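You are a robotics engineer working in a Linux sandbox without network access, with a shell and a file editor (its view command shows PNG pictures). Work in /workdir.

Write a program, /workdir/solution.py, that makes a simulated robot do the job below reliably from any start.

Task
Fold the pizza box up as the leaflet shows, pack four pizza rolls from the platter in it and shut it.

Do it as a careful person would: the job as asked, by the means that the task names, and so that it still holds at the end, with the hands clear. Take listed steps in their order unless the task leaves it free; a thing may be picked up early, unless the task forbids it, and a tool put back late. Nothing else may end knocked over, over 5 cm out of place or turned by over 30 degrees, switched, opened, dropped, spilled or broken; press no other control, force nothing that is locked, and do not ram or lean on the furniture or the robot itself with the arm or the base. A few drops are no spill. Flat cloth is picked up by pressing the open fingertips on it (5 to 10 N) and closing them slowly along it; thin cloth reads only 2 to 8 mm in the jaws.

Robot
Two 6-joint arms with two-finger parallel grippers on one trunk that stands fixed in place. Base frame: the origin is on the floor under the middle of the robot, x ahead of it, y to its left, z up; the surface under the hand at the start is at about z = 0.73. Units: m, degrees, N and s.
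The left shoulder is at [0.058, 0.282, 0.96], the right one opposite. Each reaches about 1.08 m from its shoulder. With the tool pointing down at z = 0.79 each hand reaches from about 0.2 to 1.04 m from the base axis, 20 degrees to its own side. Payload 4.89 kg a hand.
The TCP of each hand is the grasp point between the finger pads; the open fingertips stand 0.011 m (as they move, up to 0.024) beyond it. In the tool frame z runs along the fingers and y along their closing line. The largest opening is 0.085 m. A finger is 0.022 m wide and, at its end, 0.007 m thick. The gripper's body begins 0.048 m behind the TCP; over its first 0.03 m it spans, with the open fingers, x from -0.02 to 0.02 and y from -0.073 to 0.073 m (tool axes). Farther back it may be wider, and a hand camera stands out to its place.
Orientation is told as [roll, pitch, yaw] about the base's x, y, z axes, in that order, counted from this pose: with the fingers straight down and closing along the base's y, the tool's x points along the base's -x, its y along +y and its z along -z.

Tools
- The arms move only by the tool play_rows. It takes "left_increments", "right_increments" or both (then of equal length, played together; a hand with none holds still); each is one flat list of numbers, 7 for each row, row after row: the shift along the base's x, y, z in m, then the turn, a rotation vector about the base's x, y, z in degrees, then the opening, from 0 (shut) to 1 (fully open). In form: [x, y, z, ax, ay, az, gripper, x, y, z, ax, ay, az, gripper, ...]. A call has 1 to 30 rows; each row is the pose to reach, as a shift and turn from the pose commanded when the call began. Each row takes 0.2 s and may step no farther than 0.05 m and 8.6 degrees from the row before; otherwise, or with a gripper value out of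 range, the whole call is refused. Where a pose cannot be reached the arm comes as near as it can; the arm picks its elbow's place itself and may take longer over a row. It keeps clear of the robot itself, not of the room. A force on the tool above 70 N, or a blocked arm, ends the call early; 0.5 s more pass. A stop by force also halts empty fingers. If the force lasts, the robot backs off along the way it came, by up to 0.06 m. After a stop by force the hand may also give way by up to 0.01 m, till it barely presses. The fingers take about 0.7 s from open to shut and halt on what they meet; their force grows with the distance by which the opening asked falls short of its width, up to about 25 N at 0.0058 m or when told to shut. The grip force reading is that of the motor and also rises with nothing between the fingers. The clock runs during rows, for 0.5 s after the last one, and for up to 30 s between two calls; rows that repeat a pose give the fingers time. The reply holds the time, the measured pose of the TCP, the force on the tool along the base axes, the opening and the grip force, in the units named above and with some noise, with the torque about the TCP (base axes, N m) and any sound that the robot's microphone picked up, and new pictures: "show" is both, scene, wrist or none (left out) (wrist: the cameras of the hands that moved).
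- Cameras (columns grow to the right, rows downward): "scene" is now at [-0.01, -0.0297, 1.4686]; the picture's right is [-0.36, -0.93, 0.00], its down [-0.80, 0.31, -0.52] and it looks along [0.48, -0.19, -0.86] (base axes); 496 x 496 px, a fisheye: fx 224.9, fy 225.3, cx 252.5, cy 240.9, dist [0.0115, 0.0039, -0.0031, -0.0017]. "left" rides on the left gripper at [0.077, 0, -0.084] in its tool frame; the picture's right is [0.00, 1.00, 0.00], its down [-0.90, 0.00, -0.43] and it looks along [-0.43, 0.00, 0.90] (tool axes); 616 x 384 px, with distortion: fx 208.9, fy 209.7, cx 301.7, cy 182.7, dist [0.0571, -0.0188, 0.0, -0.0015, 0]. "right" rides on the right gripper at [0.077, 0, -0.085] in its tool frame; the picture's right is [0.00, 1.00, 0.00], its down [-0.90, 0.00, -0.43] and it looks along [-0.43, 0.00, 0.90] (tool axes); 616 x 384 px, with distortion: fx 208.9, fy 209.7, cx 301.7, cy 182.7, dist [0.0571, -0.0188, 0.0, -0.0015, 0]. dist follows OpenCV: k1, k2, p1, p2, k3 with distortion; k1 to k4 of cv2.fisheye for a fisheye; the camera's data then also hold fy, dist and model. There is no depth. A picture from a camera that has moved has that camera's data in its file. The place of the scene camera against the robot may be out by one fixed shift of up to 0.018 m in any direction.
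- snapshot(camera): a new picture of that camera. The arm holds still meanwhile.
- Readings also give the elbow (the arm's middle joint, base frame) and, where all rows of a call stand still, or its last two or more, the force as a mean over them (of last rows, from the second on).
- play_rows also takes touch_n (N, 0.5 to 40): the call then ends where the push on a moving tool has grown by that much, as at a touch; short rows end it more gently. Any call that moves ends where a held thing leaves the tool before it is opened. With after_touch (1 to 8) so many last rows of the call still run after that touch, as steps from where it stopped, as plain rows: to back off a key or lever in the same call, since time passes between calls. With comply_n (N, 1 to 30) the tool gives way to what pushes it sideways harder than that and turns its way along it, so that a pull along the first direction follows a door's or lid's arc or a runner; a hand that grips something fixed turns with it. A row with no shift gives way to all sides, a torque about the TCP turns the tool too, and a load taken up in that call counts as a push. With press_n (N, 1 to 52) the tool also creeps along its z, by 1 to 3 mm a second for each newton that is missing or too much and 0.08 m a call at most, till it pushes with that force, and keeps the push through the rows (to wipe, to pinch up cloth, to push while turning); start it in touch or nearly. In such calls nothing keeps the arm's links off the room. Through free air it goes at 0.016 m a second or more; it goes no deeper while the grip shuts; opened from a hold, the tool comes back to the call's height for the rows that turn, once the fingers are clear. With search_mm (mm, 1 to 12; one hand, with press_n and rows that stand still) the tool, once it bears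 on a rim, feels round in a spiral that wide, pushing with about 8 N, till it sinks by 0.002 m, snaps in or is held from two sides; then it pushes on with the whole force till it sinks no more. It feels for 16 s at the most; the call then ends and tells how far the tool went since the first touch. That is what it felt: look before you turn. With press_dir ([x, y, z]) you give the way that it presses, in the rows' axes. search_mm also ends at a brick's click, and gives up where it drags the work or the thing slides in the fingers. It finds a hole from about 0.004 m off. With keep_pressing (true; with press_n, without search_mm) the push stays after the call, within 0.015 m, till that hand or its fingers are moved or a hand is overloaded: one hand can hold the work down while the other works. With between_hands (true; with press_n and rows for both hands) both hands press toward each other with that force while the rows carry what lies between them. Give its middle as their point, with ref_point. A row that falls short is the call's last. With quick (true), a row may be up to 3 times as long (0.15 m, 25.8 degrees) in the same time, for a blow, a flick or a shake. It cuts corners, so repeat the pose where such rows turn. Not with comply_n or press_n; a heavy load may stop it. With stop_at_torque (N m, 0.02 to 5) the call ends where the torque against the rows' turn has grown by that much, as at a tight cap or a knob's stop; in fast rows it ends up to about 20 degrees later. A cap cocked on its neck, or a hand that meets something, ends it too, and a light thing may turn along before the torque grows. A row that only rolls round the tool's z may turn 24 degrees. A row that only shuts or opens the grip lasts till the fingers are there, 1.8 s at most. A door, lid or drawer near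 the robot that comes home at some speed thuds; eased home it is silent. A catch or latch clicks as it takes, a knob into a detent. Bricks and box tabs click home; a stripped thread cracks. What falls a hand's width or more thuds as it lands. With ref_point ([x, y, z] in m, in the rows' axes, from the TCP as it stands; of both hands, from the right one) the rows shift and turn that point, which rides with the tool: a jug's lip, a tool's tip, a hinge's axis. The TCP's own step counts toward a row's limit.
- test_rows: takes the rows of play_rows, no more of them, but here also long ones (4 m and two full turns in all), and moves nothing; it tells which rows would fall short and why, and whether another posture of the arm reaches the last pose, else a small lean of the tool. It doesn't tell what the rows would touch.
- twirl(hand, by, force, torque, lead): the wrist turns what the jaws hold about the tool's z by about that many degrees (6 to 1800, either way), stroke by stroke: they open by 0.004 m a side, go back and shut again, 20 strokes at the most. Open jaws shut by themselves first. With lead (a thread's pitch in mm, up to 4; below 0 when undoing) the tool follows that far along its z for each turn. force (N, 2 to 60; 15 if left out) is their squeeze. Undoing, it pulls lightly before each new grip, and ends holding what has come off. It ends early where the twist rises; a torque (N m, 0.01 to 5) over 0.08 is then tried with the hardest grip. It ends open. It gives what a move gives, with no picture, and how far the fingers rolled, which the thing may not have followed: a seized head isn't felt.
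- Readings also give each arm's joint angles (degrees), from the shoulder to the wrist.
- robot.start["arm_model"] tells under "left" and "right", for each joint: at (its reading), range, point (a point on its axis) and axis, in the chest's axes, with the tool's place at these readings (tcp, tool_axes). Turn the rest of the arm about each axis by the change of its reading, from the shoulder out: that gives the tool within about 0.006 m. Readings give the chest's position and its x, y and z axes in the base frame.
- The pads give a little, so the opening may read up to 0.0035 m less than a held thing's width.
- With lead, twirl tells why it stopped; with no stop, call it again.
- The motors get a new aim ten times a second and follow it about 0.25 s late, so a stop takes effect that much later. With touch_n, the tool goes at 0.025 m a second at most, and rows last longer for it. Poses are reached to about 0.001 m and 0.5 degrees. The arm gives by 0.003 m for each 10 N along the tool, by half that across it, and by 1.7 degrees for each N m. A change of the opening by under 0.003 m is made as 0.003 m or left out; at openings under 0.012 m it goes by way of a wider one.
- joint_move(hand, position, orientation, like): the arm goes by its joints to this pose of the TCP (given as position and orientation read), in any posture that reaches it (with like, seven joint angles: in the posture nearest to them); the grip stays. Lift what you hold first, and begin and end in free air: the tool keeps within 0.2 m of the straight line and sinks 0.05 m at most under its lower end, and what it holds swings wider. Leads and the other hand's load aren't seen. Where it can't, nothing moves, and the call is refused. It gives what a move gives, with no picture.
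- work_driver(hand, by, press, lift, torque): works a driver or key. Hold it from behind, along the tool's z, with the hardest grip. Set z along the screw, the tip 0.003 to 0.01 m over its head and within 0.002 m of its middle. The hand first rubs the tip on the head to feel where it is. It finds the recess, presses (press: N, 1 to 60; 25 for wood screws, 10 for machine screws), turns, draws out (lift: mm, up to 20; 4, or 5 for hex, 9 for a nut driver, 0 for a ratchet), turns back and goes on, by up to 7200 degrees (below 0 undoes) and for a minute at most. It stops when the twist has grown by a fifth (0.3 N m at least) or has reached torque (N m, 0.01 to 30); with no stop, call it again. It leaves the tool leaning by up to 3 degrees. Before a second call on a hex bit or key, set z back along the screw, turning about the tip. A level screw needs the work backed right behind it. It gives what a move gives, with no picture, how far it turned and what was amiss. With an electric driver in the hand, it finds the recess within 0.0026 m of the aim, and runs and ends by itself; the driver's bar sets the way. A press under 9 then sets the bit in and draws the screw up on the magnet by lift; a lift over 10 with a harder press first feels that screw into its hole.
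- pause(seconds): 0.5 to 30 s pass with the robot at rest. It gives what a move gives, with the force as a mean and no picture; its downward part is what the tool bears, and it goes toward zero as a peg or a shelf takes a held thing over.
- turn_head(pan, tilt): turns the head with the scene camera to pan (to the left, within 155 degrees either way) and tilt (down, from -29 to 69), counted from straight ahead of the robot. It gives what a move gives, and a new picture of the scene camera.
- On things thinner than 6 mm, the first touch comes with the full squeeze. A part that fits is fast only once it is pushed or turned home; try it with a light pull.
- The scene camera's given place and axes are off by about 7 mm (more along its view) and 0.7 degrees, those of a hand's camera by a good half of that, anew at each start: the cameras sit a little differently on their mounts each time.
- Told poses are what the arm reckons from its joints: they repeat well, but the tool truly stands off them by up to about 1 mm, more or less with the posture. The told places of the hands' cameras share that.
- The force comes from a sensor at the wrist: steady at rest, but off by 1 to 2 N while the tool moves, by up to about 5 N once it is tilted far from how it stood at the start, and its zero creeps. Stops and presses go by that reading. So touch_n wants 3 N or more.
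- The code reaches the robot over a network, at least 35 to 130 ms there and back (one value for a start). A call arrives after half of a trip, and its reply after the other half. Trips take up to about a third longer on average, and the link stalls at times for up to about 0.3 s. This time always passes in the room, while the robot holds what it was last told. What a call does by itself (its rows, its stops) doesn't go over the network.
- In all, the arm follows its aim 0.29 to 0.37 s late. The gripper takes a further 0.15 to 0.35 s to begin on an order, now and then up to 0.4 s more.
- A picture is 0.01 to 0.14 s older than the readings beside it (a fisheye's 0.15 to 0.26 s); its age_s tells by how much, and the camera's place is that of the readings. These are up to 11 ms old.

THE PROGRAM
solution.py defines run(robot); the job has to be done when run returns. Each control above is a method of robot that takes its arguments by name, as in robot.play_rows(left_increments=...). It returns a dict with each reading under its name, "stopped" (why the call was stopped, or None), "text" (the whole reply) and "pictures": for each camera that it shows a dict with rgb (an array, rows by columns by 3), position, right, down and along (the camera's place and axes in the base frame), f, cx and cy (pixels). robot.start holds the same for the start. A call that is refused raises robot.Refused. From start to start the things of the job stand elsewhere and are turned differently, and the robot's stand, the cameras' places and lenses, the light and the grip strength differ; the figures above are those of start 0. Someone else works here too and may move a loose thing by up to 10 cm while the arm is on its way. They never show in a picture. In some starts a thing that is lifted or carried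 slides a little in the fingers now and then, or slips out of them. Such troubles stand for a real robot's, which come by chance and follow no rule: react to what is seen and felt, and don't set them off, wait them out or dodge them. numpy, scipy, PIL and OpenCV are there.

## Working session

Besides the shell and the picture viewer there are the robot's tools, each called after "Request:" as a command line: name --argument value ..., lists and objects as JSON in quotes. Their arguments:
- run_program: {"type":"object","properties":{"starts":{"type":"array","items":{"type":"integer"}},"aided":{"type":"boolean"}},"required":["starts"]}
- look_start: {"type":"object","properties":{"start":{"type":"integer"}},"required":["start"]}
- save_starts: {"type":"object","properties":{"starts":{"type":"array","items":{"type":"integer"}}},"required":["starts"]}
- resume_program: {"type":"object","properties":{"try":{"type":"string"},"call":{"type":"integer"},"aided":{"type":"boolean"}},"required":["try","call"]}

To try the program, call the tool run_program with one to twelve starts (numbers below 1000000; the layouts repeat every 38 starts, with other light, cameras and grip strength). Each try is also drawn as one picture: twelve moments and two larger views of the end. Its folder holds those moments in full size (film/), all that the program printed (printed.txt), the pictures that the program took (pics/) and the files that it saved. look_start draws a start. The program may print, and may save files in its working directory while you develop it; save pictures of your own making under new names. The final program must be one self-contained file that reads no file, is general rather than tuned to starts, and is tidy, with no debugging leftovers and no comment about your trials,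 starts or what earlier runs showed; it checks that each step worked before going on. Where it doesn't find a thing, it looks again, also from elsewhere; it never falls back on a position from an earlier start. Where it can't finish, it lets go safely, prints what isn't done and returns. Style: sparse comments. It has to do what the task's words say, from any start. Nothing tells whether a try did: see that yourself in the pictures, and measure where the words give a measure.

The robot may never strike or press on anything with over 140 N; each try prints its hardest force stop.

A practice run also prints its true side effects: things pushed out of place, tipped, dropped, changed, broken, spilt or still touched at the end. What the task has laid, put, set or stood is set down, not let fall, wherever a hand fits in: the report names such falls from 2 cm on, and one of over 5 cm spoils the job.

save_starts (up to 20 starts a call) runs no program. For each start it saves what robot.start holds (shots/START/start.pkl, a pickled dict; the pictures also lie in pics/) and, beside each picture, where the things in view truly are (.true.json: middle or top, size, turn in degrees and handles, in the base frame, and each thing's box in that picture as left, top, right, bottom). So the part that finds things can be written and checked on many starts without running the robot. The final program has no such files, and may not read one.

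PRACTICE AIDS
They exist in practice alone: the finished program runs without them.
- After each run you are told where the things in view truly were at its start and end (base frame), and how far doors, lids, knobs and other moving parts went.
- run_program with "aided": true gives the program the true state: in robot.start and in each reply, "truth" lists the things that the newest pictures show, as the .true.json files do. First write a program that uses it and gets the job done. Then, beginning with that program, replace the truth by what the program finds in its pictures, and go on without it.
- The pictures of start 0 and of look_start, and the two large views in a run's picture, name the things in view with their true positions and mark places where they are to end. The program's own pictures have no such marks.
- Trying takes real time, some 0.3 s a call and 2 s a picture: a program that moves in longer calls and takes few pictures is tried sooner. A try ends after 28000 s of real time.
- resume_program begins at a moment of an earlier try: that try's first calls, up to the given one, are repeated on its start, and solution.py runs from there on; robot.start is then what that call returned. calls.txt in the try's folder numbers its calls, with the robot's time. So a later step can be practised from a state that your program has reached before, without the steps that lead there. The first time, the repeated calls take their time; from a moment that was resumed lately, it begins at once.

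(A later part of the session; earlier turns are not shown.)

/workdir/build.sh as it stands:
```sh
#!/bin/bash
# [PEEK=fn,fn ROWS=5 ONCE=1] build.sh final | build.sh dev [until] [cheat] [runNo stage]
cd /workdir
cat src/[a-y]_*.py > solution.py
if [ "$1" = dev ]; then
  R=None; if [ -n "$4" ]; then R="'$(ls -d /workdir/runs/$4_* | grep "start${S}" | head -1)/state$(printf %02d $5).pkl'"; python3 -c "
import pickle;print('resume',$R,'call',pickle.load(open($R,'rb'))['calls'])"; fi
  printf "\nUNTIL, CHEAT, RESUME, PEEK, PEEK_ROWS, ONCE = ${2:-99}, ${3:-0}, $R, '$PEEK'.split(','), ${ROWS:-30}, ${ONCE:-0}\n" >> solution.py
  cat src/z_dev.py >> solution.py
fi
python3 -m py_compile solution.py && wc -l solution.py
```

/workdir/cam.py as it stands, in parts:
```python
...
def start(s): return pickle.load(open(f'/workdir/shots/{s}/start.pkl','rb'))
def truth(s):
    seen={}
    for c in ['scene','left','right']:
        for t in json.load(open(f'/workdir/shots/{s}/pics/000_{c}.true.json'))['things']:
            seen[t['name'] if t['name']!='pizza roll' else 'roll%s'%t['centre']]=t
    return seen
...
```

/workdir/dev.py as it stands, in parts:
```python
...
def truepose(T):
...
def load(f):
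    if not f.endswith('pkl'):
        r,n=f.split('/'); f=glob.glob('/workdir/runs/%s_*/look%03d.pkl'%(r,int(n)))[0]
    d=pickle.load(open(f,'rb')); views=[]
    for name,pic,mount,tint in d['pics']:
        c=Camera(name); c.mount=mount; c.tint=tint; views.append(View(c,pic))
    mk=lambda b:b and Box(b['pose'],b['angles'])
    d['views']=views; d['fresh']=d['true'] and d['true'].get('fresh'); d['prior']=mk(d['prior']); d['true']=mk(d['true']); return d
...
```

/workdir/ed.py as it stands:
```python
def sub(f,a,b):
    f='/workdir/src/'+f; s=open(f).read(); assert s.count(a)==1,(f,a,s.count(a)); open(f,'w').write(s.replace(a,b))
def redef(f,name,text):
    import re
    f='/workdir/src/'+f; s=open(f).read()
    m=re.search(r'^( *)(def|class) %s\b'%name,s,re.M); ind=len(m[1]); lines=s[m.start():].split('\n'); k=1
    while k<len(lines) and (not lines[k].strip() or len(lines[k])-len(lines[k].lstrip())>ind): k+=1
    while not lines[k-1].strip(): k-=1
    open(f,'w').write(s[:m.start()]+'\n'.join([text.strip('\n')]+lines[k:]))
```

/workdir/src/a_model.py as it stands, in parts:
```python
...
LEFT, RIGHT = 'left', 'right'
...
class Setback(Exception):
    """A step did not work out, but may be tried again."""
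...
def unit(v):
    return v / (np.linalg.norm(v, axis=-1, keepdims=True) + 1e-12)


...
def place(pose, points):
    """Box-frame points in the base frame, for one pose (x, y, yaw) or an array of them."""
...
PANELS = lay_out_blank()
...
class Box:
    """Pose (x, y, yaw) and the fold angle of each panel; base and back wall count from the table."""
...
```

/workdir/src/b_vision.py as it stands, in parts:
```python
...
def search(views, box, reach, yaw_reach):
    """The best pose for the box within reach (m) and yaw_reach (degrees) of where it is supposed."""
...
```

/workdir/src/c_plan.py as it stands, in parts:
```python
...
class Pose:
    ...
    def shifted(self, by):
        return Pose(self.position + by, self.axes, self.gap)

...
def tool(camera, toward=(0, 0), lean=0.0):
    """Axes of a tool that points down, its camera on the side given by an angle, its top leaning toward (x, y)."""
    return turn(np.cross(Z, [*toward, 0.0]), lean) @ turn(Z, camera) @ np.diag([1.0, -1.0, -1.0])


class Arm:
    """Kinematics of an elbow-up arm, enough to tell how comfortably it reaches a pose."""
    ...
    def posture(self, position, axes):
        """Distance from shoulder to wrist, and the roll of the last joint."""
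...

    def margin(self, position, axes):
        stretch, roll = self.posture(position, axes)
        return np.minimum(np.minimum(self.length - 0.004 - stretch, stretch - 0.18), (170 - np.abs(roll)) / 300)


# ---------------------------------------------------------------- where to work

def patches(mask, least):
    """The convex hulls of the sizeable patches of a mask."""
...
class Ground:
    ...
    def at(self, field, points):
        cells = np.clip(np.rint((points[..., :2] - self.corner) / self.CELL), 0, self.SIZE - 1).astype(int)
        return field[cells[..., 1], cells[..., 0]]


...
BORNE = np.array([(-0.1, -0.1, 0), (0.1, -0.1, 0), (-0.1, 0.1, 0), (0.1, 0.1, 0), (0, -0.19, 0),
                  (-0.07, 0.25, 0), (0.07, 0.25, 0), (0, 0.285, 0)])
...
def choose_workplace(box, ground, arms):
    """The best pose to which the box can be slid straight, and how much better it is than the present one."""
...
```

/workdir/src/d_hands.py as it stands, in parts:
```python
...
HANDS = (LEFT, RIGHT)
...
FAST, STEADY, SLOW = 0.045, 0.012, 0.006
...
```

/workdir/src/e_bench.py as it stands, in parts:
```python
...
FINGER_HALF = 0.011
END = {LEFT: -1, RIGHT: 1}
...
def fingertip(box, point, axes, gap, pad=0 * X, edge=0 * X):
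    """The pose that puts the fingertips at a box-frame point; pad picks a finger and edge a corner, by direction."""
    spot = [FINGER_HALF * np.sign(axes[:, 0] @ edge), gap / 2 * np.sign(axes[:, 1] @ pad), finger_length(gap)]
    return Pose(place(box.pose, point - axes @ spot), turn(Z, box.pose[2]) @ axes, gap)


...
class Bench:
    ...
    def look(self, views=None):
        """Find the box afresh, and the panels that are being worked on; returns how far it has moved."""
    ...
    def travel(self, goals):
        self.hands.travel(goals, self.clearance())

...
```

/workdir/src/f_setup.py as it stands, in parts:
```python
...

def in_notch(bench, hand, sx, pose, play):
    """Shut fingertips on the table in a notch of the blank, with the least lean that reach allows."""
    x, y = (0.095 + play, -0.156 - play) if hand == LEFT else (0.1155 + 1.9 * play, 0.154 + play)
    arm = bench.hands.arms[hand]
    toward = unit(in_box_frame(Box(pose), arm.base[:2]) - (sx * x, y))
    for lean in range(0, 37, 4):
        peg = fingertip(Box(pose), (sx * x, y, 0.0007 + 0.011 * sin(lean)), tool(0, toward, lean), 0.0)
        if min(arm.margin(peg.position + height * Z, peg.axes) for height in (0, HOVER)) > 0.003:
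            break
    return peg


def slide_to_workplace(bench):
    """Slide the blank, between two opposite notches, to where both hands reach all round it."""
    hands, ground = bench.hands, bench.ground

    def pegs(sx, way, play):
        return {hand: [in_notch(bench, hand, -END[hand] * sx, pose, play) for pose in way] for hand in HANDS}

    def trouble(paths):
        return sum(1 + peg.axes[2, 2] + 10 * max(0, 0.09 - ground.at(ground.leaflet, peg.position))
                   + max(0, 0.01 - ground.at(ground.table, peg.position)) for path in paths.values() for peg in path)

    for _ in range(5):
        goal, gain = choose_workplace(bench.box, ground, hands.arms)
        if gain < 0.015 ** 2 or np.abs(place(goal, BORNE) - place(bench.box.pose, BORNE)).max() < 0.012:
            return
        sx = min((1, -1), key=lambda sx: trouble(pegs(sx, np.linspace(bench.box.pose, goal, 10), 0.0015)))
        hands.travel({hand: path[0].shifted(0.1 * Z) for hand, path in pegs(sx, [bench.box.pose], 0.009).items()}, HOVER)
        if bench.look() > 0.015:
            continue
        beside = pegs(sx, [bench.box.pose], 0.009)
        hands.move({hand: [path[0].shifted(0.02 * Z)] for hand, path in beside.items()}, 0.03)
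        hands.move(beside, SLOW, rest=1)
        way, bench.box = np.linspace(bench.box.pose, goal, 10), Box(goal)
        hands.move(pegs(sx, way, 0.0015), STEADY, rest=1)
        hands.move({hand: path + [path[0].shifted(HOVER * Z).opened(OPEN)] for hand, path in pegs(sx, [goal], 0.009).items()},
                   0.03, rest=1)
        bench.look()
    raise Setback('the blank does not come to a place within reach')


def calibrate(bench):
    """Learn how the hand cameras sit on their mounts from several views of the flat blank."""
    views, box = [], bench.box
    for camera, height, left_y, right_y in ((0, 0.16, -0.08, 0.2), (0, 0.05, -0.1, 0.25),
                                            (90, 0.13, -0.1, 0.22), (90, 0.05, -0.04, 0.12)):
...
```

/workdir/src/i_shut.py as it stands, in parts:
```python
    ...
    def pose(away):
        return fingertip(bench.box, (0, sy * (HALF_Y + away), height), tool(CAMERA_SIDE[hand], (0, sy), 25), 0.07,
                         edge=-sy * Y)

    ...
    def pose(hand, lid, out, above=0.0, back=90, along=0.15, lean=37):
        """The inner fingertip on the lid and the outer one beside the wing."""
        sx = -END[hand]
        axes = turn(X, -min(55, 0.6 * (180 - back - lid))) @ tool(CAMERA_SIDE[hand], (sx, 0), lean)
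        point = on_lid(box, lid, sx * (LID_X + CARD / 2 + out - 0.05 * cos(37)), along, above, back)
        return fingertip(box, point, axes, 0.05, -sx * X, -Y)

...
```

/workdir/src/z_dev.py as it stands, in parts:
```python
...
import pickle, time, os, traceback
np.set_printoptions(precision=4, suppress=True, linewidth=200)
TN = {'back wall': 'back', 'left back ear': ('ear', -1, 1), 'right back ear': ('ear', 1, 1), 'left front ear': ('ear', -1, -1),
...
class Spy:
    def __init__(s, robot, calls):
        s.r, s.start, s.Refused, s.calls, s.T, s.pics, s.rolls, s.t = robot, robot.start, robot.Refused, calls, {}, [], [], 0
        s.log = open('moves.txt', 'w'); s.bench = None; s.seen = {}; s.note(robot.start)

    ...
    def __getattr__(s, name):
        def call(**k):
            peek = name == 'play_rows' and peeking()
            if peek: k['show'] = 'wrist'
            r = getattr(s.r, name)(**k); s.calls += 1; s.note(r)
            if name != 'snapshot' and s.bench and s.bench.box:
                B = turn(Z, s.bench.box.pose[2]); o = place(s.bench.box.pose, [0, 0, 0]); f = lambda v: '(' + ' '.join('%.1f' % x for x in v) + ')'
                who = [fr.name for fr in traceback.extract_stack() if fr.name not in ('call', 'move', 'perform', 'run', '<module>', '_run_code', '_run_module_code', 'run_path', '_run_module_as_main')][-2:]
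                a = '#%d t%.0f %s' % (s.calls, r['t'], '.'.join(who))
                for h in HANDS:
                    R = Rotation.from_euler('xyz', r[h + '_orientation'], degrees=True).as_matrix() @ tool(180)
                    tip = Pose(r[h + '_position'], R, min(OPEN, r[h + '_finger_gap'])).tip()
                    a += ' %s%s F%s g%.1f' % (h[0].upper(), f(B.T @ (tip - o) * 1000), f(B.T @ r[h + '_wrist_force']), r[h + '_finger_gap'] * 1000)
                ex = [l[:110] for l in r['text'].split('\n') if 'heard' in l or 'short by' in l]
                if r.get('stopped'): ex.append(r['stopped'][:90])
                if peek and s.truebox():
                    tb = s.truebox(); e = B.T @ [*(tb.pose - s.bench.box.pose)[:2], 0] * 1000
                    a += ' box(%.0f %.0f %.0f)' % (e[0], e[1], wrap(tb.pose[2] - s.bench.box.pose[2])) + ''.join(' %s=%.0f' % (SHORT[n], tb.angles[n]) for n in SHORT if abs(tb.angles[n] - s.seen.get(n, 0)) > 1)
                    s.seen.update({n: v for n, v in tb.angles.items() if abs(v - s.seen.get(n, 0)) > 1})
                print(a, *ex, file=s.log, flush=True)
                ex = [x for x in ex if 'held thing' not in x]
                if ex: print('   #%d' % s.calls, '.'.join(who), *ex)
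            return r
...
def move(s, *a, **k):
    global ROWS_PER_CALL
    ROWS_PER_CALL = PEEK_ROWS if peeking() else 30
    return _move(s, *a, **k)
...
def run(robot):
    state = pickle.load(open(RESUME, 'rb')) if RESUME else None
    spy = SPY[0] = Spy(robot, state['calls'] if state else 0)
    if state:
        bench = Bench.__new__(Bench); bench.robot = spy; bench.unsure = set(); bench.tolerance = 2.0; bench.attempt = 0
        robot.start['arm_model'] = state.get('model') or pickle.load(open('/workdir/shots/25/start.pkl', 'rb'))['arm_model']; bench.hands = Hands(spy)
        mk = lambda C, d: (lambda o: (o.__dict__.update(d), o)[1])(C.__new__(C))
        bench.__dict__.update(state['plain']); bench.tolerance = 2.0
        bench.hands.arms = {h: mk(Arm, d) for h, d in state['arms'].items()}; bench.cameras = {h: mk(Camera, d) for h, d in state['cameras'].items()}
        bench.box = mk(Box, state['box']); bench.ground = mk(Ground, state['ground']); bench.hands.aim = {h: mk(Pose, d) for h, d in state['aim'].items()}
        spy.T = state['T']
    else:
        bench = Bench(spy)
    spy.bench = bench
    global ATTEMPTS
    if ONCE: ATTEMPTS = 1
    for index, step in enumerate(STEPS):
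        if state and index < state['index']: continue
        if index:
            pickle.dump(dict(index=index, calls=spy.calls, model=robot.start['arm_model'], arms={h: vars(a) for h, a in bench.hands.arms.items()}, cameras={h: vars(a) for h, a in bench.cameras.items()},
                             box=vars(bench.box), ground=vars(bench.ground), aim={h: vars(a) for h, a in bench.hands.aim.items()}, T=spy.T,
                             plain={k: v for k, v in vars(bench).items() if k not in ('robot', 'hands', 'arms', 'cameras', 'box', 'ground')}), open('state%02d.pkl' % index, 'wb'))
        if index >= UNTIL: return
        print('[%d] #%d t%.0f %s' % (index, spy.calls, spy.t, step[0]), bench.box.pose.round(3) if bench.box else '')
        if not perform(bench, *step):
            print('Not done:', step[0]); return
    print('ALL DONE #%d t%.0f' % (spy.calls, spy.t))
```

Request:
run_program --starts '[22]' --aided true

```text
start 22: the program ran to its end; ended at 9 s after 128 calls; force stops 0; side effects: none; picture: runs/046_start22/film.png
truly, at the start (base frame, m): pizza box middle [0.557, 0.33, 0.731], turned -179.0 degrees; pizza roll middle [0.576, 0.702, 0.745], turned -130.0 degrees; pizza box inside top [0.557, 0.328, 0.733], turned -179.0 degrees; pizza roll middle [0.484, 0.702, 0.745], turned 90.0 degrees; pizza roll middle [0.576, 0.618, 0.745], turned -60.0 degrees; pizza roll middle [0.484, 0.618, 0.745], turned 160.0 degrees; pizza box lid middle [0.561, 0.101, 0.731], turned to 0.0 degrees (shut 90.0, open 0.0); pizza box lid flap middle [0.563, -0.007, 0.731], turned to 0.0 degrees (shut 90.0, open 0.0); pizza box right lid wing middle [0.459, 0.096, 0.731], turned to 0.0 degrees (shut 90.0, open 0.0); pizza box left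 lid wing middle [0.663, 0.099, 0.731], turned to 0.0 degrees (shut 90.0, open 0.0); pizza box back wall middle [0.559, 0.213, 0.731], turned to -0.0 degrees (shut 90.0, open 0.0); pizza box right back ear middle [0.447, 0.211, 0.731], turned to 0.0 degrees (shut 90.0, open 0.0); pizza box left back ear middle [0.671, 0.215, 0.731], turned to 0.0 degrees (shut 90.0, open 0.0); platter middle [0.53, 0.66, 0.735], turned -90.0 degrees; pizza box inner wall middle [0.554, 0.504, 0.731], turned to 0.0 degrees (shut 90.0, open 0.0); pizza box wall top middle [0.555, 0.476, 0.731], turned to -0.0 degrees (shut 90.0, open 0.0)
truly, at the end (base frame, m): pizza box middle [0.557, 0.33, 0.731], turned -179.0 degrees; pizza roll middle [0.576, 0.702, 0.745], turned -130.0 degrees; pizza box inside top [0.557, 0.328, 0.733], turned -179.0 degrees; pizza roll middle [0.484, 0.702, 0.745], turned 90.0 degrees; pizza roll middle [0.576, 0.618, 0.745], turned -60.0 degrees; pizza roll middle [0.484, 0.618, 0.745], turned 160.0 degrees; pizza box lid middle [0.561, 0.101, 0.731], turned to 0.0 degrees (shut 90.0, open 0.0); pizza box lid flap middle [0.563, -0.007, 0.731], turned to 0.0 degrees (shut 90.0, open 0.0); pizza box right lid wing middle [0.459, 0.096, 0.731], turned to 0.0 degrees (shut 90.0, open 0.0); pizza box left lid wing middle [0.663, 0.099, 0.731], turned to 0.0 degrees (shut 90.0, open 0.0); pizza box back wall middle [0.559, 0.213, 0.731], turned to -0.0 degrees (shut 90.0, open 0.0); pizza box right back ear middle [0.447, 0.211, 0.731], turned to 0.0 degrees (shut 90.0, open 0.0); pizza box left back ear middle [0.671, 0.215, 0.731], turned to 0.0 degrees (shut 90.0, open 0.0); platter middle [0.53, 0.66, 0.735], turned -90.0 degrees; pizza box inner wall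 middle [0.554, 0.504, 0.731], turned to 0.0 degrees (shut 90.0, open 0.0); pizza box wall top middle [0.555, 0.476, 0.731], turned to -0.0 degrees (shut 90.0, open 0.0)
truly, parts that move: pizza box lid turns from 90 (shut) to 0 (open) degrees: 0 at the start, 0 to 0 on the way, 0 at the end; pizza box lid flap turns from 90 (shut) to 0 (open) degrees: 0 at the start, 0 to 0 on the way, 0 at the end; pizza box right lid wing turns from 90 (shut) to 0 (open) degrees: 0 at the start, 0 to 0 on the way, 0 at the end; pizza box left lid wing turns from 90 (shut) to 0 (open) degrees: 0 at the start, 0 to 0 on the way, 0 at the end; pizza box back wall turns from 90 (shut) to 0 (open) degrees: -0 at the start, -0 to -0 on the way, -0 at the end; pizza box right back ear turns from 90 (shut) to 0 (open) degrees: 0 at the start, 0 to 0 on the way, 0 at the end; pizza box left back ear turns from 90 (shut) to 0 (open) degrees: 0 at the start, 0 to 0 on the way, 0 at the end; pizza box inner wall turns from 90 (shut) to 0 (open) degrees: 0 at the start, 0 to 0 on the way, 0 at the end
```

```bash
cd /workdir && python3 - <<'E'
import pickle,glob
o=pickle.load(open(glob.glob('runs/046*/reach.pkl')[0],'rb'))
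for i in (0,3,37): print(o[i][:5],o[i][-1][:900],'\n')
E
```

```text
('left', -60, 180, 0, 0.0) left hand would fall short: row 23, 24, 25, 26, 27, 28, 29 (row 23: the arm would meet the robot's body; short by 0.008 m and 0.0 degrees; no clear posture reaches the last pose from here) 

('left', -60, 180, 20, 0.15) left hand would fall short: row 22, 23, 24, 25, 26, 27, 28, 29 (row 22: the arm would meet the robot's body; short by 0.017 m and 0.0 degrees; no clear posture reaches the last pose from here) 

('left', -35, 180, 40, 0.15) left hand would fall short: row 13, 14, 15, 16, 17, 18, 19, 20, 21, 22, 23, 24, 25, 26, 27, 28, 29 (row 13: the arm would meet the robot's body; short by 0.007 m and 0.0 degrees; no clear posture reaches the last pose from here) 
```

```bash
cd /workdir && python3 - <<'E'
from dev import *
import re
o=pickle.load(open(glob.glob('runs/046*/reach.pkl')[0],'rb'))
arm=Arm(cam.start(22),LEFT); print(vars(arm))
from collections import defaultdict
tab=defaultdict(list)
for hand,th,c,lean,z,P,ax,t in o:
    m=re.search(r'\(row (\d+): ([^;]*); short by ([\d.]+)',t)
    if not m: tab[lean,z].append('-'); continue
    i=int(m[1])-1; p=P[i]+unit((P[0]-P[1]))*float(m[3]); s,roll=arm.posture(p,ax)
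    cen=p-arm.hand*ax[:,2]-arm.base
    tab[lean,z].append('%d/%d/%d%s'%(np.linalg.norm(p[:2]-arm.base[:2])*1000,np.hypot(*cen[:2])*1000,s*1000,'' if 'body' in m[2] else '*'))
for k,v in tab.items(): print(k,' '.join(v))
print({re.search(r'\(row \d+: ([^;]*)',x[-1])[1] for x in o if '(row' in x[-1]})
E
```

```text
{'base': array([0.0599, 0.4198, 0.9602]), 'offset': np.float64(0.13404224000000003), 'wrist': np.float64(0.10002047290430097), 'hand': np.float64(0.24205781), 'length': np.float64(0.8170475155187004)}
(0, 0.0) 277/277/147 329/329/204 355/355/231 329/329/204 741/741/630* 741/741/630* 741/741/630* 741/741/630* 277/277/147 277/277/147 277/277/147 277/277/147 277/277/147 277/277/147 277/277/147 277/277/147
(0, 0.15) 773/773/686* 773/773/686* 773/773/686* 773/773/686* 688/688/603* 688/688/603* 690/690/605* 688/688/603* 206/206/190 211/211/192 203/203/189 217/217/195 203/203/189 211/211/192 193/193/186 218/218/196
(20, 0.0) 363/280/151 369/286/158 371/288/160 363/280/151 363/280/151 363/280/151 362/279/150 363/280/151 363/280/151 363/280/151 363/280/151 363/280/151 363/280/151 363/280/151 363/280/151 363/280/151
(20, 0.15) 295/212/154 295/212/154 295/212/154 295/212/154 614/531/440* 614/531/440* 615/532/441* 612/529/438* 295/212/154 295/212/154 295/212/154 295/212/154 295/212/154 295/212/154 295/212/154 295/212/154
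(40, 0.0) 459/303/212 430/274/181 430/274/181 430/274/181 430/274/181 430/274/181 430/274/181 430/274/181 432/276/184 432/276/184 432/276/184 433/277/185 430/274/181 430/274/181 430/274/181 430/274/181
(40, 0.15) 414/258/153 414/258/153 413/257/151 414/258/153 414/258/153 414/258/153 414/258/153 414/258/153 414/258/153 414/258/153 414/258/153 414/258/153 414/258/153 414/258/153 414/258/153 414/258/153
(-20, 0.0) 923/1006/904* 920/1003/901* 916/999/897* 926/1009/907* 780/863/760* 774/857/754* 768/851/748* 787/870/767* 192/275/152 192/275/152 192/275/152 192/275/152 192/275/152 192/275/152 192/275/152 192/275/152
(-20, 0.15) 885/968/888* 885/968/888* 889/972/891* 885/968/888* 729/812/735* 723/806/729* 718/801/724* 735/818/740* - - - - - - - -
{'the arm would meet the other arm', "the arm would meet the robot's body"}
```

```bash
cd /workdir && python3 - <<'E'
from ed import *
redef('c_plan.py','margin','''
    def margin(self, position, axes):
        """How far (m) the arm is from its full stretch, from the trunk and from the stop of its wrist."""
        stretch, roll = self.posture(position, axes)
        radius = np.linalg.norm((position - self.hand * axes[..., 2] - self.base)[..., :2], axis=-1)
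        limits = self.length - 0.004 - stretch, radius - 0.295, position[..., 0] - 0.26, (170 - np.abs(roll)) / 300
        return np.min(np.broadcast_arrays(*limits), 0)
''')
redef('f_setup.py','in_notch','''
def astride(hand, sx, pose, play):
    """The fingertips on the table, one on either side of the outer corner of an ear."""
    sy, gap = END[hand], 0.037
    corner = np.abs(PANELS['ear', sx, sy].corners).max(0)[:2] + play + (FINGER_HALF - gap / 2) / np.sqrt(2)
    return fingertip(Box(pose), (*corner * (sx, sy), 0.0005), tool(45 * sx * sy), gap)
''')
redef('f_setup.py','slide_to_workplace','''
def slide_to_workplace(bench):
    """Slide the blank, held between two opposite corners, to where both hands reach all round it."""
    hands, ground = bench.hands, bench.ground

    def cage(sx, way, play, height=0.0):
        return {hand: [astride(hand, -END[hand] * sx, pose, play).shifted(height * Z) for pose in way] for hand in HANDS}

    def feasible(sx, way):
        """How many poses of the way the hands can follow, and the room they have."""
        margins = [[hands.arms[hand].margin(pose.position, pose.axes) for pose in path]
                   for height in (0, HOVER) for hand, path in cage(sx, way, 0.009, height).items()]
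        tips = np.array([pose.position for path in cage(sx, way, 0.02).values() for pose in path])
        room = min(ground.at(ground.leaflet, tips).min() - 0.02, ground.at(ground.platter, tips).min(), np.min(margins))
        return np.cumprod(np.min(margins, 0) > 0).sum(), room

    for _ in range(4):
        goal, gain = choose_workplace(bench.box, ground, hands.arms)
        if gain < 0.015 ** 2 or np.abs(place(goal, BORNE) - place(bench.box.pose, BORNE)).max() < 0.012:
            return
        way = np.linspace(bench.box.pose, goal, 16)
        sx = max((1, -1), key=lambda sx: feasible(sx, way))
        way = way[:max(2, feasible(sx, way)[0])]
        hands.travel({hand: path[0] for hand, path in cage(sx, way[:1], 0.009, 0.1).items()}, HOVER)
        if bench.look() > 0.015:
            continue
        way, bench.box = np.linspace(bench.box.pose, way[-1], 10), Box(way[-1])
        hands.move(cage(sx, way[:1], 0.009, 0.02), 0.03)
        hands.move(cage(sx, way[:1], 0.009), SLOW, rest=1)
        hands.move(cage(sx, way, 0.0015), STEADY, rest=1)
        hands.move(cage(sx, way[-1:], 0.009, HOVER), 0.03, rest=1)
        bench.look()
    raise Setback('the blank does not come to a place within reach')
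''')
# harness: log to file, only a short summary on stdout
s=open('src/z_dev.py').read()
s=s.replace("np.set_printoptions(","import builtins\nLOG = open('log.txt', 'w')\ndef print(*a, **k):\n    builtins.print(*a, **{'file': LOG, 'flush': True, **k})\nnp.set_printoptions(",1)
s=s.replace("print('Not done:', step[0]); return","print('Not done:', step[0]); builtins.print('Not done:', step[0]); return")
s=s.replace("    print('ALL DONE #%d t%.0f' % (spy.calls, spy.t))","    print('ALL DONE #%d t%.0f' % (spy.calls, spy.t)); builtins.print('ALL DONE')")
s=s.replace("            if name != 'snapshot' and s.bench and s.bench.box:","""            if name == 'play_rows' and s.bench and s.bench.box:
                s.path.append((s.calls, s.bench.box.pose.copy(), {h: (s.bench.hands.aim[h].position, s.bench.hands.aim[h].axes) for h in HANDS}, k))
            if name != 'snapshot' and s.bench and s.bench.box:""")
s=s.replace("s.bench = None; s.seen = {}","s.bench = None; s.path = []; s.seen = {}")
s=s.replace("        if index >= UNTIL: return","        pickle.dump(spy.path, open('path.pkl', 'wb'))\n        if index >= UNTIL: return")
s=s.replace("    print('ALL DONE #","    pickle.dump(spy.path, open('path.pkl', 'wb')); print('ALL DONE #")
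open('src/z_dev.py','w').write(s)
E
cat > rep.sh <<'E'
#!/bin/bash
# rep.sh RUN: troubles per start
for d in /workdir/runs/$1_*; do echo "== $(basename $d) $(grep '^\[' $d/log.txt | tail -1 | cut -c1-70)"; grep -E 'BAD|^[a-zA-Z]|^   #' $d/log.txt | grep -vE 'survey|slide_to_workplace [0-9]|put_roll stopped.*changed by|click' | cut -c1-${2:-150}; done
E
chmod +x rep.sh; python3 - <<'E'
from dev import *
for s in range(38):
    st=cam.start(s); tp=truepose(cam.truth(s)); arms={h:Arm(st,h) for h in HANDS}; o=[]
    for sx in (1,-1):
        o.append([int(1000*min(arms[h].margin(p.position+z*Z,p.axes) for z in (0,HOVER))) for h in HANDS for p in [astride(h,-END[h]*sx,tp,.009)]])
    if max(min(x) for x in o)<30: print(s,o)
E
./build.sh dev 99 1
```

```text
2 [[27, 223], [-204, 269]]
24 [[-76, 135], [196, 5]]
31 [[-1, 179], [-199, 247]]
32 [[-59, 114], [210, 18]]
1695 solution.py
```

```bash
cd /workdir && sed -i 's/np.cumprod(np.min(margins, 0) > 0).sum(), room/np.cumprod(np.min(margins, 0) > -0.003).sum(), room/' src/f_setup.py && ./build.sh dev 99 1
```

```text
1695 solution.py
```

Request:
run_program --starts '[31,22,2,13,18,5]' --aided true

```text
start 31: the program ran to its end; ended at 176 s after 94 calls; force stops 0; side effects: none; picture: runs/047_start31/film.png
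truly, at the start (base frame, m): pizza box middle [0.675, -0.244, 0.731], turned 96.0 degrees; pizza roll middle [0.97, -0.077, 0.745], turned -100.0 degrees; pizza box inside top [0.673, -0.244, 0.733], turned 96.0 degrees; pizza roll middle [1.024, -0.013, 0.745], turned -170.0 degrees; pizza roll middle [0.954, 0.046, 0.745], turned 50.0 degrees; pizza roll middle [0.9, -0.018, 0.745], turned 120.0 degrees; pizza box left side middle [0.685, -0.355, 0.731], turned to -0.0 degrees (shut 90.0, open 0.0); pizza box left front ear middle [0.802, -0.344, 0.731], turned to -0.0 degrees (shut 90.0, open 0.0); pizza box left back ear middle [0.569, -0.366, 0.731], turned to 0.0 degrees (shut 90.0, open 0.0); pizza box front wall middle [0.791, -0.232, 0.731], turned to -0.0 degrees (shut 90.0, open 0.0); pizza box back wall middle [0.558, -0.255, 0.731], turned to -0.0 degrees (shut 90.0, open 0.0); pizza box wall top middle [0.82, -0.23, 0.731], turned to -0.0 degrees (shut 90.0, open 0.0); pizza box leaflet middle [1.004, -0.399, 0.863], turned -138.0 degrees; pizza box inner wall middle [0.848, -0.227, 0.731], turned to 0.0 degrees (shut 90.0, open 0.0); pizza box left lid wing middle [0.453, -0.367, 0.731], turned to 0.0 degrees (shut 90.0, open 0.0); pizza box right side middle [0.664, -0.132, 0.731], turned to 0.0 degrees (shut 90.0, open 0.0)
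truly, at the end (base frame, m): pizza box middle [0.672, -0.172, 0.732], turned 154.0 degrees; pizza roll middle [0.97, -0.077, 0.745], turned -100.0 degrees; pizza box inside top [0.672, -0.173, 0.733], turned 154.0 degrees; pizza roll middle [1.024, -0.013, 0.745], turned -170.0 degrees; pizza roll middle [0.954, 0.046, 0.745], turned 50.0 degrees; pizza roll middle [0.9, -0.018, 0.745], turned 120.0 degrees; pizza box left front ear middle [0.809, -0.108, 0.757], turned to -12.5 degrees (shut 90.0, open 0.0); pizza box left side middle [0.751, -0.21, 0.757], turned to 86.4 degrees (shut 90.0, open 0.0); pizza box front wall middle [0.724, -0.066, 0.732], turned to 0.1 degrees (shut 90.0, open 0.0); pizza box left back ear middle [0.706, -0.317, 0.757], turned to -12.5 degrees (shut 90.0, open 0.0); pizza box lid middle [0.571, -0.377, 0.731], turned to -0.0 degrees (shut 90.0, open 0.0); pizza box wall top middle [0.737, -0.04, 0.732], turned to -0.0 degrees (shut 90.0, open 0.0); pizza box back wall middle [0.621, -0.277, 0.732], turned to 0.0 degrees (shut 90.0, open 0.0); pizza box inner wall middle [0.749, -0.015, 0.732], turned to -0.0 degrees (shut 90.0, open 0.0); pizza box right front ear middle [0.624, -0.017, 0.735], turned to 0.1 degrees (shut 90.0, open 0.0); pizza box right lid wing middle [0.478, -0.336, 0.732], turned to 0.0 degrees (shut 90.0, open 0.0)
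truly, parts that move: pizza box left side turns from 90 (shut) to 0 (open) degrees: -0 at the start, -0 to 146.7 on the way, 86.4 at the end; pizza box left front ear turns from 90 (shut) to 0 (open) degrees: -0 at the start, -27.9 to -0 on the way, -12.5 at the end; pizza box left back ear turns from 90 (shut) to 0 (open) degrees: 0 at the start, -27.9 to 0 on the way, -12.5 at the end; pizza box front wall turns from 90 (shut) to 0 (open) degrees: -0 at the start, -0 to 0.1 on the way, 0.1 at the end; pizza box back wall turns from 90 (shut) to 0 (open) degrees: -0 at the start, -0 to -0 on the way, 0 at the end; pizza box wall top turns from 90 (shut) to 0 (open) degrees: -0 at the start, -0 to -0 on the way, -0 at the end; pizza box inner wall turns from 90 (shut) to 0 (open) degrees: 0 at the start, 0 to 0 on the way, -0 at the end; pizza box left lid wing turns from 90 (shut) to 0 (open) degrees: 0 at the start, 0 to 0 on the way, 0 at the end
Not done: raise the right side

start 22: the program ran to its end; ended at 239 s after 136 calls; force stops 0; side effects: none; picture: runs/047_start22/film.png
truly, at the start (base frame, m): pizza box middle [0.557, 0.33, 0.731], turned -179.0 degrees; pizza roll middle [0.576, 0.702, 0.745], turned -130.0 degrees; pizza box inside top [0.557, 0.328, 0.733], turned -179.0 degrees; pizza roll middle [0.484, 0.702, 0.745], turned 90.0 degrees; pizza roll middle [0.576, 0.618, 0.745], turned -60.0 degrees; pizza roll middle [0.484, 0.618, 0.745], turned 160.0 degrees; pizza box lid middle [0.561, 0.101, 0.731], turned to 0.0 degrees (shut 90.0, open 0.0); pizza box lid flap middle [0.563, -0.007, 0.731], turned to 0.0 degrees (shut 90.0, open 0.0); pizza box right lid wing middle [0.459, 0.096, 0.731], turned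 to 0.0 degrees (shut 90.0, open 0.0); pizza box left lid wing middle [0.663, 0.099, 0.731], turned to 0.0 degrees (shut 90.0, open 0.0); pizza box back wall middle [0.559, 0.213, 0.731], turned to -0.0 degrees (shut 90.0, open 0.0); pizza box right back ear middle [0.447, 0.211, 0.731], turned to 0.0 degrees (shut 90.0, open 0.0); pizza box left back ear middle [0.671, 0.215, 0.731], turned to 0.0 degrees (shut 90.0, open 0.0); platter middle [0.53, 0.66, 0.735], turned -90.0 degrees; pizza box inner wall middle [0.554, 0.504, 0.731], turned to 0.0 degrees (shut 90.0, open 0.0); pizza box wall top middle [0.555, 0.476, 0.731], turned to -0.0 degrees (shut 90.0, open 0.0)
truly, at the end (base frame, m): pizza box middle [0.45, 0.137, 0.732], turned -172.0 degrees; pizza roll middle [0.576, 0.702, 0.745], turned -130.0 degrees; pizza box inside top [0.45, 0.135, 0.733], turned -172.0 degrees; pizza roll middle [0.484, 0.702, 0.745], turned 90.0 degrees; pizza roll middle [0.576, 0.618, 0.745], turned -60.0 degrees; pizza roll middle [0.484, 0.618, 0.745], turned 160.0 degrees; pizza box left front ear middle [0.528, 0.265, 0.757], turned to -12.4 degrees (shut 90.0, open 0.0); pizza box left side middle [0.538, 0.149, 0.757], turned to 86.2 degrees (shut 90.0, open 0.0); pizza box left back ear middle [0.56, 0.035, 0.757], turned to -12.4 degrees (shut 90.0, open 0.0); pizza box front wall middle [0.434, 0.253, 0.732], turned to 0.1 degrees (shut 90.0, open 0.0); pizza box lid middle [0.482, -0.09, 0.731], turned to 0.0 degrees (shut 90.0, open 0.0); pizza box wall top middle [0.43, 0.281, 0.732], turned to 0.0 degrees (shut 90.0, open 0.0); pizza box back wall middle [0.466, 0.02, 0.732], turned to -0.0 degrees (shut 90.0, open 0.0); pizza box inner wall middle [0.426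, 0.31, 0.732], turned to -0.0 degrees (shut 90.0, open 0.0); pizza box right lid wing middle [0.381, -0.108, 0.732], turned to 0.0 degrees (shut 90.0, open 0.0); pizza box right front ear middle [0.323, 0.238, 0.732], turned to 0.0 degrees (shut 90.0, open 0.0)
truly, parts that move: pizza box lid turns from 90 (shut) to 0 (open) degrees: 0 at the start, 0 to 0 on the way, 0 at the end; pizza box lid flap turns from 90 (shut) to 0 (open) degrees: 0 at the start, 0 to 0 on the way, 0 at the end; pizza box right lid wing turns from 90 (shut) to 0 (open) degrees: 0 at the start, 0 to 0 on the way, 0 at the end; pizza box left lid wing turns from 90 (shut) to 0 (open) degrees: 0 at the start, 0 to 0 on the way, 0 at the end; pizza box back wall turns from 90 (shut) to 0 (open) degrees: -0 at the start, -0 to -0 on the way, -0 at the end; pizza box right back ear turns from 90 (shut) to 0 (open) degrees: 0 at the start, 0 to 0 on the way, 0 at the end; pizza box left back ear turns from 90 (shut) to 0 (open) degrees: 0 at the start, -27.9 to 0 on the way, -12.4 at the end; pizza box inner wall turns from 90 (shut) to 0 (open) degrees: 0 at the start, 0 to 0 on the way, -0 at the end
Not done: raise the right side

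start 2: the program ran to its end; ended at 174 s after 94 calls; force stops 0; side effects: none; picture: runs/047_start2/film.png
truly, at the start (base frame, m): pizza box middle [0.796, -0.133, 0.731], turned 118.0 degrees; pizza roll middle [0.868, 0.14, 0.745], turned 126.0 degrees; pizza box inside top [0.795, -0.134, 0.733], turned 118.0 degrees; pizza roll middle [0.945, 0.089, 0.745], turned -94.0 degrees; pizza roll middle [0.915, 0.209, 0.745], turned 56.0 degrees; pizza roll middle [0.991, 0.158, 0.745], turned -164.0 degrees; pizza box right lid wing middle [0.543, -0.154, 0.731], turned to 0.0 degrees (shut 90.0, open 0.0); pizza box lid middle [0.595, -0.242, 0.731], turned to 0.0 degrees (shut 90.0, open 0.0); pizza box right back ear middle [0.64, -0.09, 0.731], turned to 0.0 degrees (shut 90.0, open 0.0); pizza box back wall middle [0.693, -0.189, 0.731], turned to -0.0 degrees (shut 90.0, open 0.0); pizza box lid flap middle [0.5, -0.293, 0.731], turned to 0.0 degrees (shut 90.0, open 0.0); pizza box left lid wing middle [0.64, -0.333, 0.731], turned to 0.0 degrees (shut 90.0, open 0.0); pizza box left back ear middle [0.747, -0.287, 0.731], turned to 0.0 degrees (shut 90.0, open 0.0); pizza box right side middle [0.743, -0.034, 0.731], turned to 0.0 degrees (shut 90.0, open 0.0); pizza box left side middle [0.85, -0.231, 0.731], turned to 0.0 degrees (shut 90.0, open 0.0); pizza box right front ear middle [0.846, 0.022, 0.731], turned to -0.0 degrees (shut 90.0, open 0.0)
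truly, at the end (base frame, m): pizza box middle [0.673, -0.125, 0.732], turned 151.0 degrees; pizza roll middle [0.868, 0.14, 0.745], turned 126.0 degrees; pizza box inside top [0.672, -0.126, 0.733], turned 151.0 degrees; pizza roll middle [0.945, 0.089, 0.745], turned -94.0 degrees; pizza roll middle [0.915, 0.209, 0.745], turned 56.0 degrees; pizza roll middle [0.991, 0.158, 0.745], turned -164.0 degrees; pizza box left front ear middle [0.812, -0.069, 0.757], turned to -12.1 degrees (shut 90.0, open 0.0); pizza box left side middle [0.75, -0.168, 0.757], turned to 86.0 degrees (shut 90.0, open 0.0); pizza box front wall middle [0.73, -0.022, 0.732], turned to 0.1 degrees (shut 90.0, open 0.0); pizza box left back ear middle [0.698, -0.272, 0.757], turned to -12.1 degrees (shut 90.0, open 0.0); pizza box lid middle [0.56, -0.325, 0.731], turned to -0.0 degrees (shut 90.0, open 0.0); pizza box wall top middle [0.744, 0.003, 0.732], turned to -0.0 degrees (shut 90.0, open 0.0); pizza box back wall middle [0.615, -0.227, 0.731], turned to -0.0 degrees (shut 90.0, open 0.0); pizza box inner wall middle [0.758, 0.027, 0.732], turned to -0.0 degrees (shut 90.0, open 0.0); pizza box right lid wing middle [0.47, -0.277, 0.732], turned to 0.0 degrees (shut 90.0, open 0.0); pizza box right front ear middle [0.633, 0.033, 0.732], turned to 0.0 degrees (shut 90.0, open 0.0)
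truly, parts that move: pizza box right lid wing turns from 90 (shut) to 0 (open) degrees: 0 at the start, 0 to 0 on the way, 0 at the end; pizza box lid turns from 90 (shut) to 0 (open) degrees: 0 at the start, 0 to 0 on the way, -0 at the end; pizza box right back ear turns from 90 (shut) to 0 (open) degrees: 0 at the start, 0 to 0 on the way, 0 at the end; pizza box back wall turns from 90 (shut) to 0 (open) degrees: -0 at the start, -0 to -0 on the way, -0 at the end; pizza box lid flap turns from 90 (shut) to 0 (open) degrees: 0 at the start, 0 to 0 on the way, 0 at the end; pizza box left lid wing turns from 90 (shut) to 0 (open) degrees: 0 at the start, 0 to 0 on the way, 0 at the end; pizza box left back ear turns from 90 (shut) to 0 (open) degrees: 0 at the start, -27.9 to 0 on the way, -12.1 at the end; pizza box right side turns from 90 (shut) to 0 (open) degrees: 0 at the start, 0 to 0.2 on the way, 0 at the end
Not done: raise the right side

start 13: the program ran to its end; ended at 178 s after 94 calls; force stops 0; side effects: none; picture: runs/047_start13/film.png
truly, at the start (base frame, m): pizza box middle [0.632, -0.299, 0.731], turned 123.0 degrees; pizza roll middle [0.827, -0.013, 0.745], turned 118.0 degrees; pizza box inside top [0.631, -0.3, 0.733], turned 123.0 degrees; pizza roll middle [0.896, -0.074, 0.745], turned -102.0 degrees; pizza roll middle [0.951, -0.011, 0.745], turned -172.0 degrees; pizza roll middle [0.883, 0.05, 0.745], turned 48.0 degrees; pizza box back wall middle [0.534, -0.363, 0.731], turned to -0.0 degrees (shut 90.0, open 0.0); pizza box right back ear middle [0.473, -0.269, 0.731], turned to 0.0 degrees (shut 90.0, open 0.0); pizza box right side middle [0.571, -0.205, 0.731], turned to 0.0 degrees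 (shut 90.0, open 0.0); pizza box right lid wing middle [0.382, -0.34, 0.731], turned to 0.0 degrees (shut 90.0, open 0.0); pizza box lid middle [0.44, -0.424, 0.731], turned to 0.0 degrees (shut 90.0, open 0.0); pizza box left back ear middle [0.595, -0.457, 0.731], turned to 0.0 degrees (shut 90.0, open 0.0); pizza box left lid wing middle [0.493, -0.511, 0.731], turned to 0.0 degrees (shut 90.0, open 0.0); pizza box left side middle [0.693, -0.393, 0.731], turned to 0.0 degrees (shut 90.0, open 0.0); pizza box front wall middle [0.731, -0.236, 0.731], turned to -0.0 degrees (shut 90.0, open 0.0); pizza box lid flap middle [0.35, -0.483, 0.731], turned to 0.0 degrees (shut 90.0, open 0.0)
truly, at the end (base frame, m): pizza box middle [0.629, -0.14, 0.732], turned 177.0 degrees; pizza roll middle [0.827, -0.013, 0.745], turned 118.0 degrees; pizza box inside top [0.629, -0.142, 0.733], turned 177.0 degrees; pizza roll middle [0.896, -0.074, 0.745], turned -102.0 degrees; pizza roll middle [0.951, -0.011, 0.745], turned -172.0 degrees; pizza roll middle [0.883, 0.05, 0.745], turned 48.0 degrees; pizza box left front ear middle [0.73, -0.029, 0.757], turned to -12.2 degrees (shut 90.0, open 0.0); pizza box left side middle [0.717, -0.145, 0.757], turned to 86.0 degrees (shut 90.0, open 0.0); pizza box left back ear middle [0.717, -0.261, 0.757], turned to -12.2 degrees (shut 90.0, open 0.0); pizza box front wall middle [0.635, -0.023, 0.732], turned to 0.1 degrees (shut 90.0, open 0.0); pizza box lid middle [0.617, -0.369, 0.731], turned to -0.0 degrees (shut 90.0, open 0.0); pizza box wall top middle [0.637, 0.005, 0.732], turned to 0.0 degrees (shut 90.0, open 0.0); pizza box back wall middle [0.623, -0.258, 0.732], turned to 0.0 degrees (shut 90.0, open 0.0); pizza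 box inner wall middle [0.638, 0.034, 0.732], turned to -0.0 degrees (shut 90.0, open 0.0); pizza box right lid wing middle [0.515, -0.367, 0.732], turned to 0.0 degrees (shut 90.0, open 0.0); pizza box right front ear middle [0.524, -0.017, 0.732], turned to -1.4 degrees (shut 90.0, open 0.0)
truly, parts that move: pizza box back wall turns from 90 (shut) to 0 (open) degrees: -0 at the start, -0.2 to 0.1 on the way, 0 at the end; pizza box right back ear turns from 90 (shut) to 0 (open) degrees: 0 at the start, 0 to 0 on the way, 0 at the end; pizza box right side turns from 90 (shut) to 0 (open) degrees: 0 at the start, -0.5 to 2.1 on the way, 2.1 at the end; pizza box right lid wing turns from 90 (shut) to 0 (open) degrees: 0 at the start, 0 to 0 on the way, 0 at the end; pizza box lid turns from 90 (shut) to 0 (open) degrees: 0 at the start, -0.2 to 0.2 on the way, -0 at the end; pizza box left back ear turns from 90 (shut) to 0 (open) degrees: 0 at the start, -27.9 to 0.5 on the way, -12.2 at the end; pizza box left lid wing turns from 90 (shut) to 0 (open) degrees: 0 at the start, 0 to 0 on the way, 0 at the end; pizza box left side turns from 90 (shut) to 0 (open) degrees: 0 at the start, 0 to 146.6 on the way, 86 at the end
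Not done: raise the right side

start 18: the program ran to its end; ended at 166 s after 96 calls; force stops 0; side effects: none; picture: runs/047_start18/film.png
truly, at the start (base frame, m): pizza box middle [0.638, -0.167, 0.731], turned 107.0 degrees; pizza roll middle [0.92, 0.0, 0.745], turned 103.0 degrees; pizza box inside top [0.636, -0.168, 0.733], turned 107.0 degrees; pizza roll middle [0.99, 0.046, 0.745], turned 33.0 degrees; pizza roll middle [1.04, -0.031, 0.745], turned 173.0 degrees; pizza roll middle [0.97, -0.077, 0.745], turned -117.0 degrees; pizza box left side middle [0.67, -0.275, 0.731], turned to -0.0 degrees (shut 90.0, open 0.0); pizza box left back ear middle [0.558, -0.308, 0.731], turned to 0.0 degrees (shut 90.0, open 0.0); pizza box left front ear middle [0.783, -0.241, 0.731], turned to -0.0 degrees (shut 90.0, open 0.0); pizza box leaflet middle [0.987, -0.399, 0.863], turned -132.0 degrees; pizza box right front ear middle [0.718, -0.026, 0.731], turned to -0.0 degrees (shut 90.0, open 0.0); pizza box left lid wing middle [0.445, -0.332, 0.731], turned to 0.0 degrees (shut 90.0, open 0.0); pizza box back wall middle [0.526, -0.201, 0.731], turned to -0.0 degrees (shut 90.0, open 0.0); pizza box right side middle [0.606, -0.06, 0.731], turned to -0.0 degrees (shut 90.0, open 0.0); pizza box front wall middle [0.75, -0.133, 0.731], turned to -0.0 degrees (shut 90.0, open 0.0); pizza box wall top middle [0.778, -0.125, 0.731], turned to -0.0 degrees (shut 90.0, open 0.0)
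truly, at the end (base frame, m): pizza box middle [0.662, -0.123, 0.732], turned 150.0 degrees; pizza roll middle [0.92, 0.0, 0.745], turned 103.0 degrees; pizza box inside top [0.661, -0.125, 0.733], turned 150.0 degrees; pizza roll middle [0.99, 0.046, 0.745], turned 33.0 degrees; pizza roll middle [1.04, -0.031, 0.745], turned 173.0 degrees; pizza roll middle [0.97, -0.077, 0.745], turned -117.0 degrees; pizza box left front ear middle [0.801, -0.068, 0.757], turned to -12.4 degrees (shut 90.0, open 0.0); pizza box left side middle [0.738, -0.167, 0.757], turned to 86.1 degrees (shut 90.0, open 0.0); pizza box front wall middle [0.719, -0.021, 0.732], turned to 0.1 degrees (shut 90.0, open 0.0); pizza box left back ear middle [0.686, -0.271, 0.757], turned to -12.4 degrees (shut 90.0, open 0.0); pizza box lid middle [0.549, -0.323, 0.731], turned to 0.0 degrees (shut 90.0, open 0.0); pizza box wall top middle [0.734, 0.004, 0.732], turned to -0.0 degrees (shut 90.0, open 0.0); pizza box back wall middle [0.604, -0.225, 0.731], turned to -0.0 degrees (shut 90.0, open 0.0); pizza box inner wall middle [0.748, 0.029, 0.732], turned to -0.0 degrees (shut 90.0, open 0.0); pizza box right lid wing middle [0.458, -0.275, 0.732], turned to 0.0 degrees (shut 90.0, open 0.0); pizza box right front ear middle [0.622, 0.034, 0.732], turned to 0.2 degrees (shut 90.0, open 0.0)
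truly, parts that move: pizza box left side turns from 90 (shut) to 0 (open) degrees: -0 at the start, -0 to 146.8 on the way, 86.1 at the end; pizza box left back ear turns from 90 (shut) to 0 (open) degrees: 0 at the start, -27.9 to 0.2 on the way, -12.4 at the end; pizza box left front ear turns from 90 (shut) to 0 (open) degrees: -0 at the start, -27.9 to -0 on the way, -12.4 at the end; pizza box right front ear turns from 90 (shut) to 0 (open) degrees: -0 at the start, -0 to 0.2 on the way, 0.2 at the end; pizza box left lid wing turns from 90 (shut) to 0 (open) degrees: 0 at the start, 0 to 0 on the way, 0 at the end; pizza box back wall turns from 90 (shut) to 0 (open) degrees: -0 at the start, -0 to -0 on the way, -0 at the end; pizza box right side turns from 90 (shut) to 0 (open) degrees: -0 at the start, -0 to 0.4 on the way, 0 at the end; pizza box front wall turns from 90 (shut) to 0 (open) degrees: -0 at the start, -0 to 0.1 on the way, 0.1 at the end
Not done: raise the right side

start 5: the program ran to its end; ended at 145 s after 85 calls; force stops 0; side effects: none; picture: runs/047_start5/film.png
truly, at the start (base frame, m): pizza box middle [0.491, 0.242, 0.731], turned -170.0 degrees; pizza roll middle [0.56, 0.665, 0.745], turned 23.0 degrees; pizza box inside top [0.491, 0.241, 0.733], turned -170.0 degrees; pizza roll middle [0.466, 0.583, 0.745], turned 173.0 degrees; pizza roll middle [0.477, 0.675, 0.745], turned -47.0 degrees; pizza roll middle [0.549, 0.573, 0.745], turned -117.0 degrees; pizza box back wall middle [0.51, 0.127, 0.731], turned to -0.0 degrees (shut 90.0, open 0.0); pizza box lid middle [0.529, 0.016, 0.731], turned to 0.0 degrees (shut 90.0, open 0.0); pizza box right back ear middle [0.4, 0.109, 0.731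], turned to 0.0 degrees (shut 90.0, open 0.0); pizza box right lid wing middle [0.429, -0.004, 0.731], turned to 0.0 degrees (shut 90.0, open 0.0); pizza box inner wall middle [0.462, 0.414, 0.731], turned to 0.0 degrees (shut 90.0, open 0.0); platter middle [0.513, 0.624, 0.735], turned -7.0 degrees; pizza box wall top middle [0.466, 0.386, 0.731], turned to -0.0 degrees (shut 90.0, open 0.0); pizza box front wall middle [0.471, 0.358, 0.731], turned to -0.0 degrees (shut 90.0, open 0.0); pizza box left front ear middle [0.582, 0.377, 0.731], turned to -0.0 degrees (shut 90.0, open 0.0); pizza box left lid wing middle [0.63, 0.03, 0.731], turned to 0.0 degrees (shut 90.0, open 0.0)
truly, at the end (base frame, m): pizza box middle [0.474, 0.106, 0.732], turned 179.0 degrees; pizza roll middle [0.56, 0.665, 0.745], turned 23.0 degrees; pizza box inside top [0.474, 0.104, 0.733], turned 179.0 degrees; pizza roll middle [0.466, 0.583, 0.745], turned 173.0 degrees; pizza roll middle [0.477, 0.675, 0.745], turned -47.0 degrees; pizza roll middle [0.549, 0.573, 0.745], turned -117.0 degrees; pizza box front wall middle [0.477, 0.223, 0.732], turned to 0.0 degrees (shut 90.0, open 0.0); pizza box lid middle [0.468, -0.123, 0.731], turned to -0.0 degrees (shut 90.0, open 0.0); pizza box wall top middle [0.477, 0.252, 0.732], turned to 0.0 degrees (shut 90.0, open 0.0); pizza box back wall middle [0.471, -0.011, 0.732], turned to -0.0 degrees (shut 90.0, open 0.0); pizza box left front ear middle [0.586, 0.221, 0.743], turned to 0.1 degrees (shut 90.0, open 0.0); pizza box inner wall middle [0.478, 0.281, 0.732], turned to -0.0 degrees (shut 90.0, open 0.0); pizza box left back ear middle [0.58, -0.013, 0.743], turned to 0.0 degrees (shut 90.0, open 0.0); pizza box right lid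 wing middle [0.366, -0.124, 0.731], turned to 0.0 degrees (shut 90.0, open 0.0); pizza box left lid wing middle [0.57, -0.129, 0.732], turned to 0.0 degrees (shut 90.0, open 0.0); pizza box left side middle [0.583, 0.103, 0.743], turned to 26.3 degrees (shut 90.0, open 0.0)
truly, parts that move: pizza box back wall turns from 90 (shut) to 0 (open) degrees: -0 at the start, -0 to -0 on the way, -0 at the end; pizza box lid turns from 90 (shut) to 0 (open) degrees: 0 at the start, 0 to 0 on the way, -0 at the end; pizza box right back ear turns from 90 (shut) to 0 (open) degrees: 0 at the start, 0 to 0 on the way, 0 at the end; pizza box right lid wing turns from 90 (shut) to 0 (open) degrees: 0 at the start, 0 to 0 on the way, 0 at the end; pizza box inner wall turns from 90 (shut) to 0 (open) degrees: 0 at the start, 0 to 0 on the way, -0 at the end; pizza box wall top turns from 90 (shut) to 0 (open) degrees: -0 at the start, -0 to -0 on the way, 0 at the end; pizza box front wall turns from 90 (shut) to 0 (open) degrees: -0 at the start, -0 to -0 on the way, 0 at the end; pizza box left front ear turns from 90 (shut) to 0 (open) degrees: -0 at the start, -0 to 0.1 on the way, 0.1 at the end
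Not done: raise the left side
```

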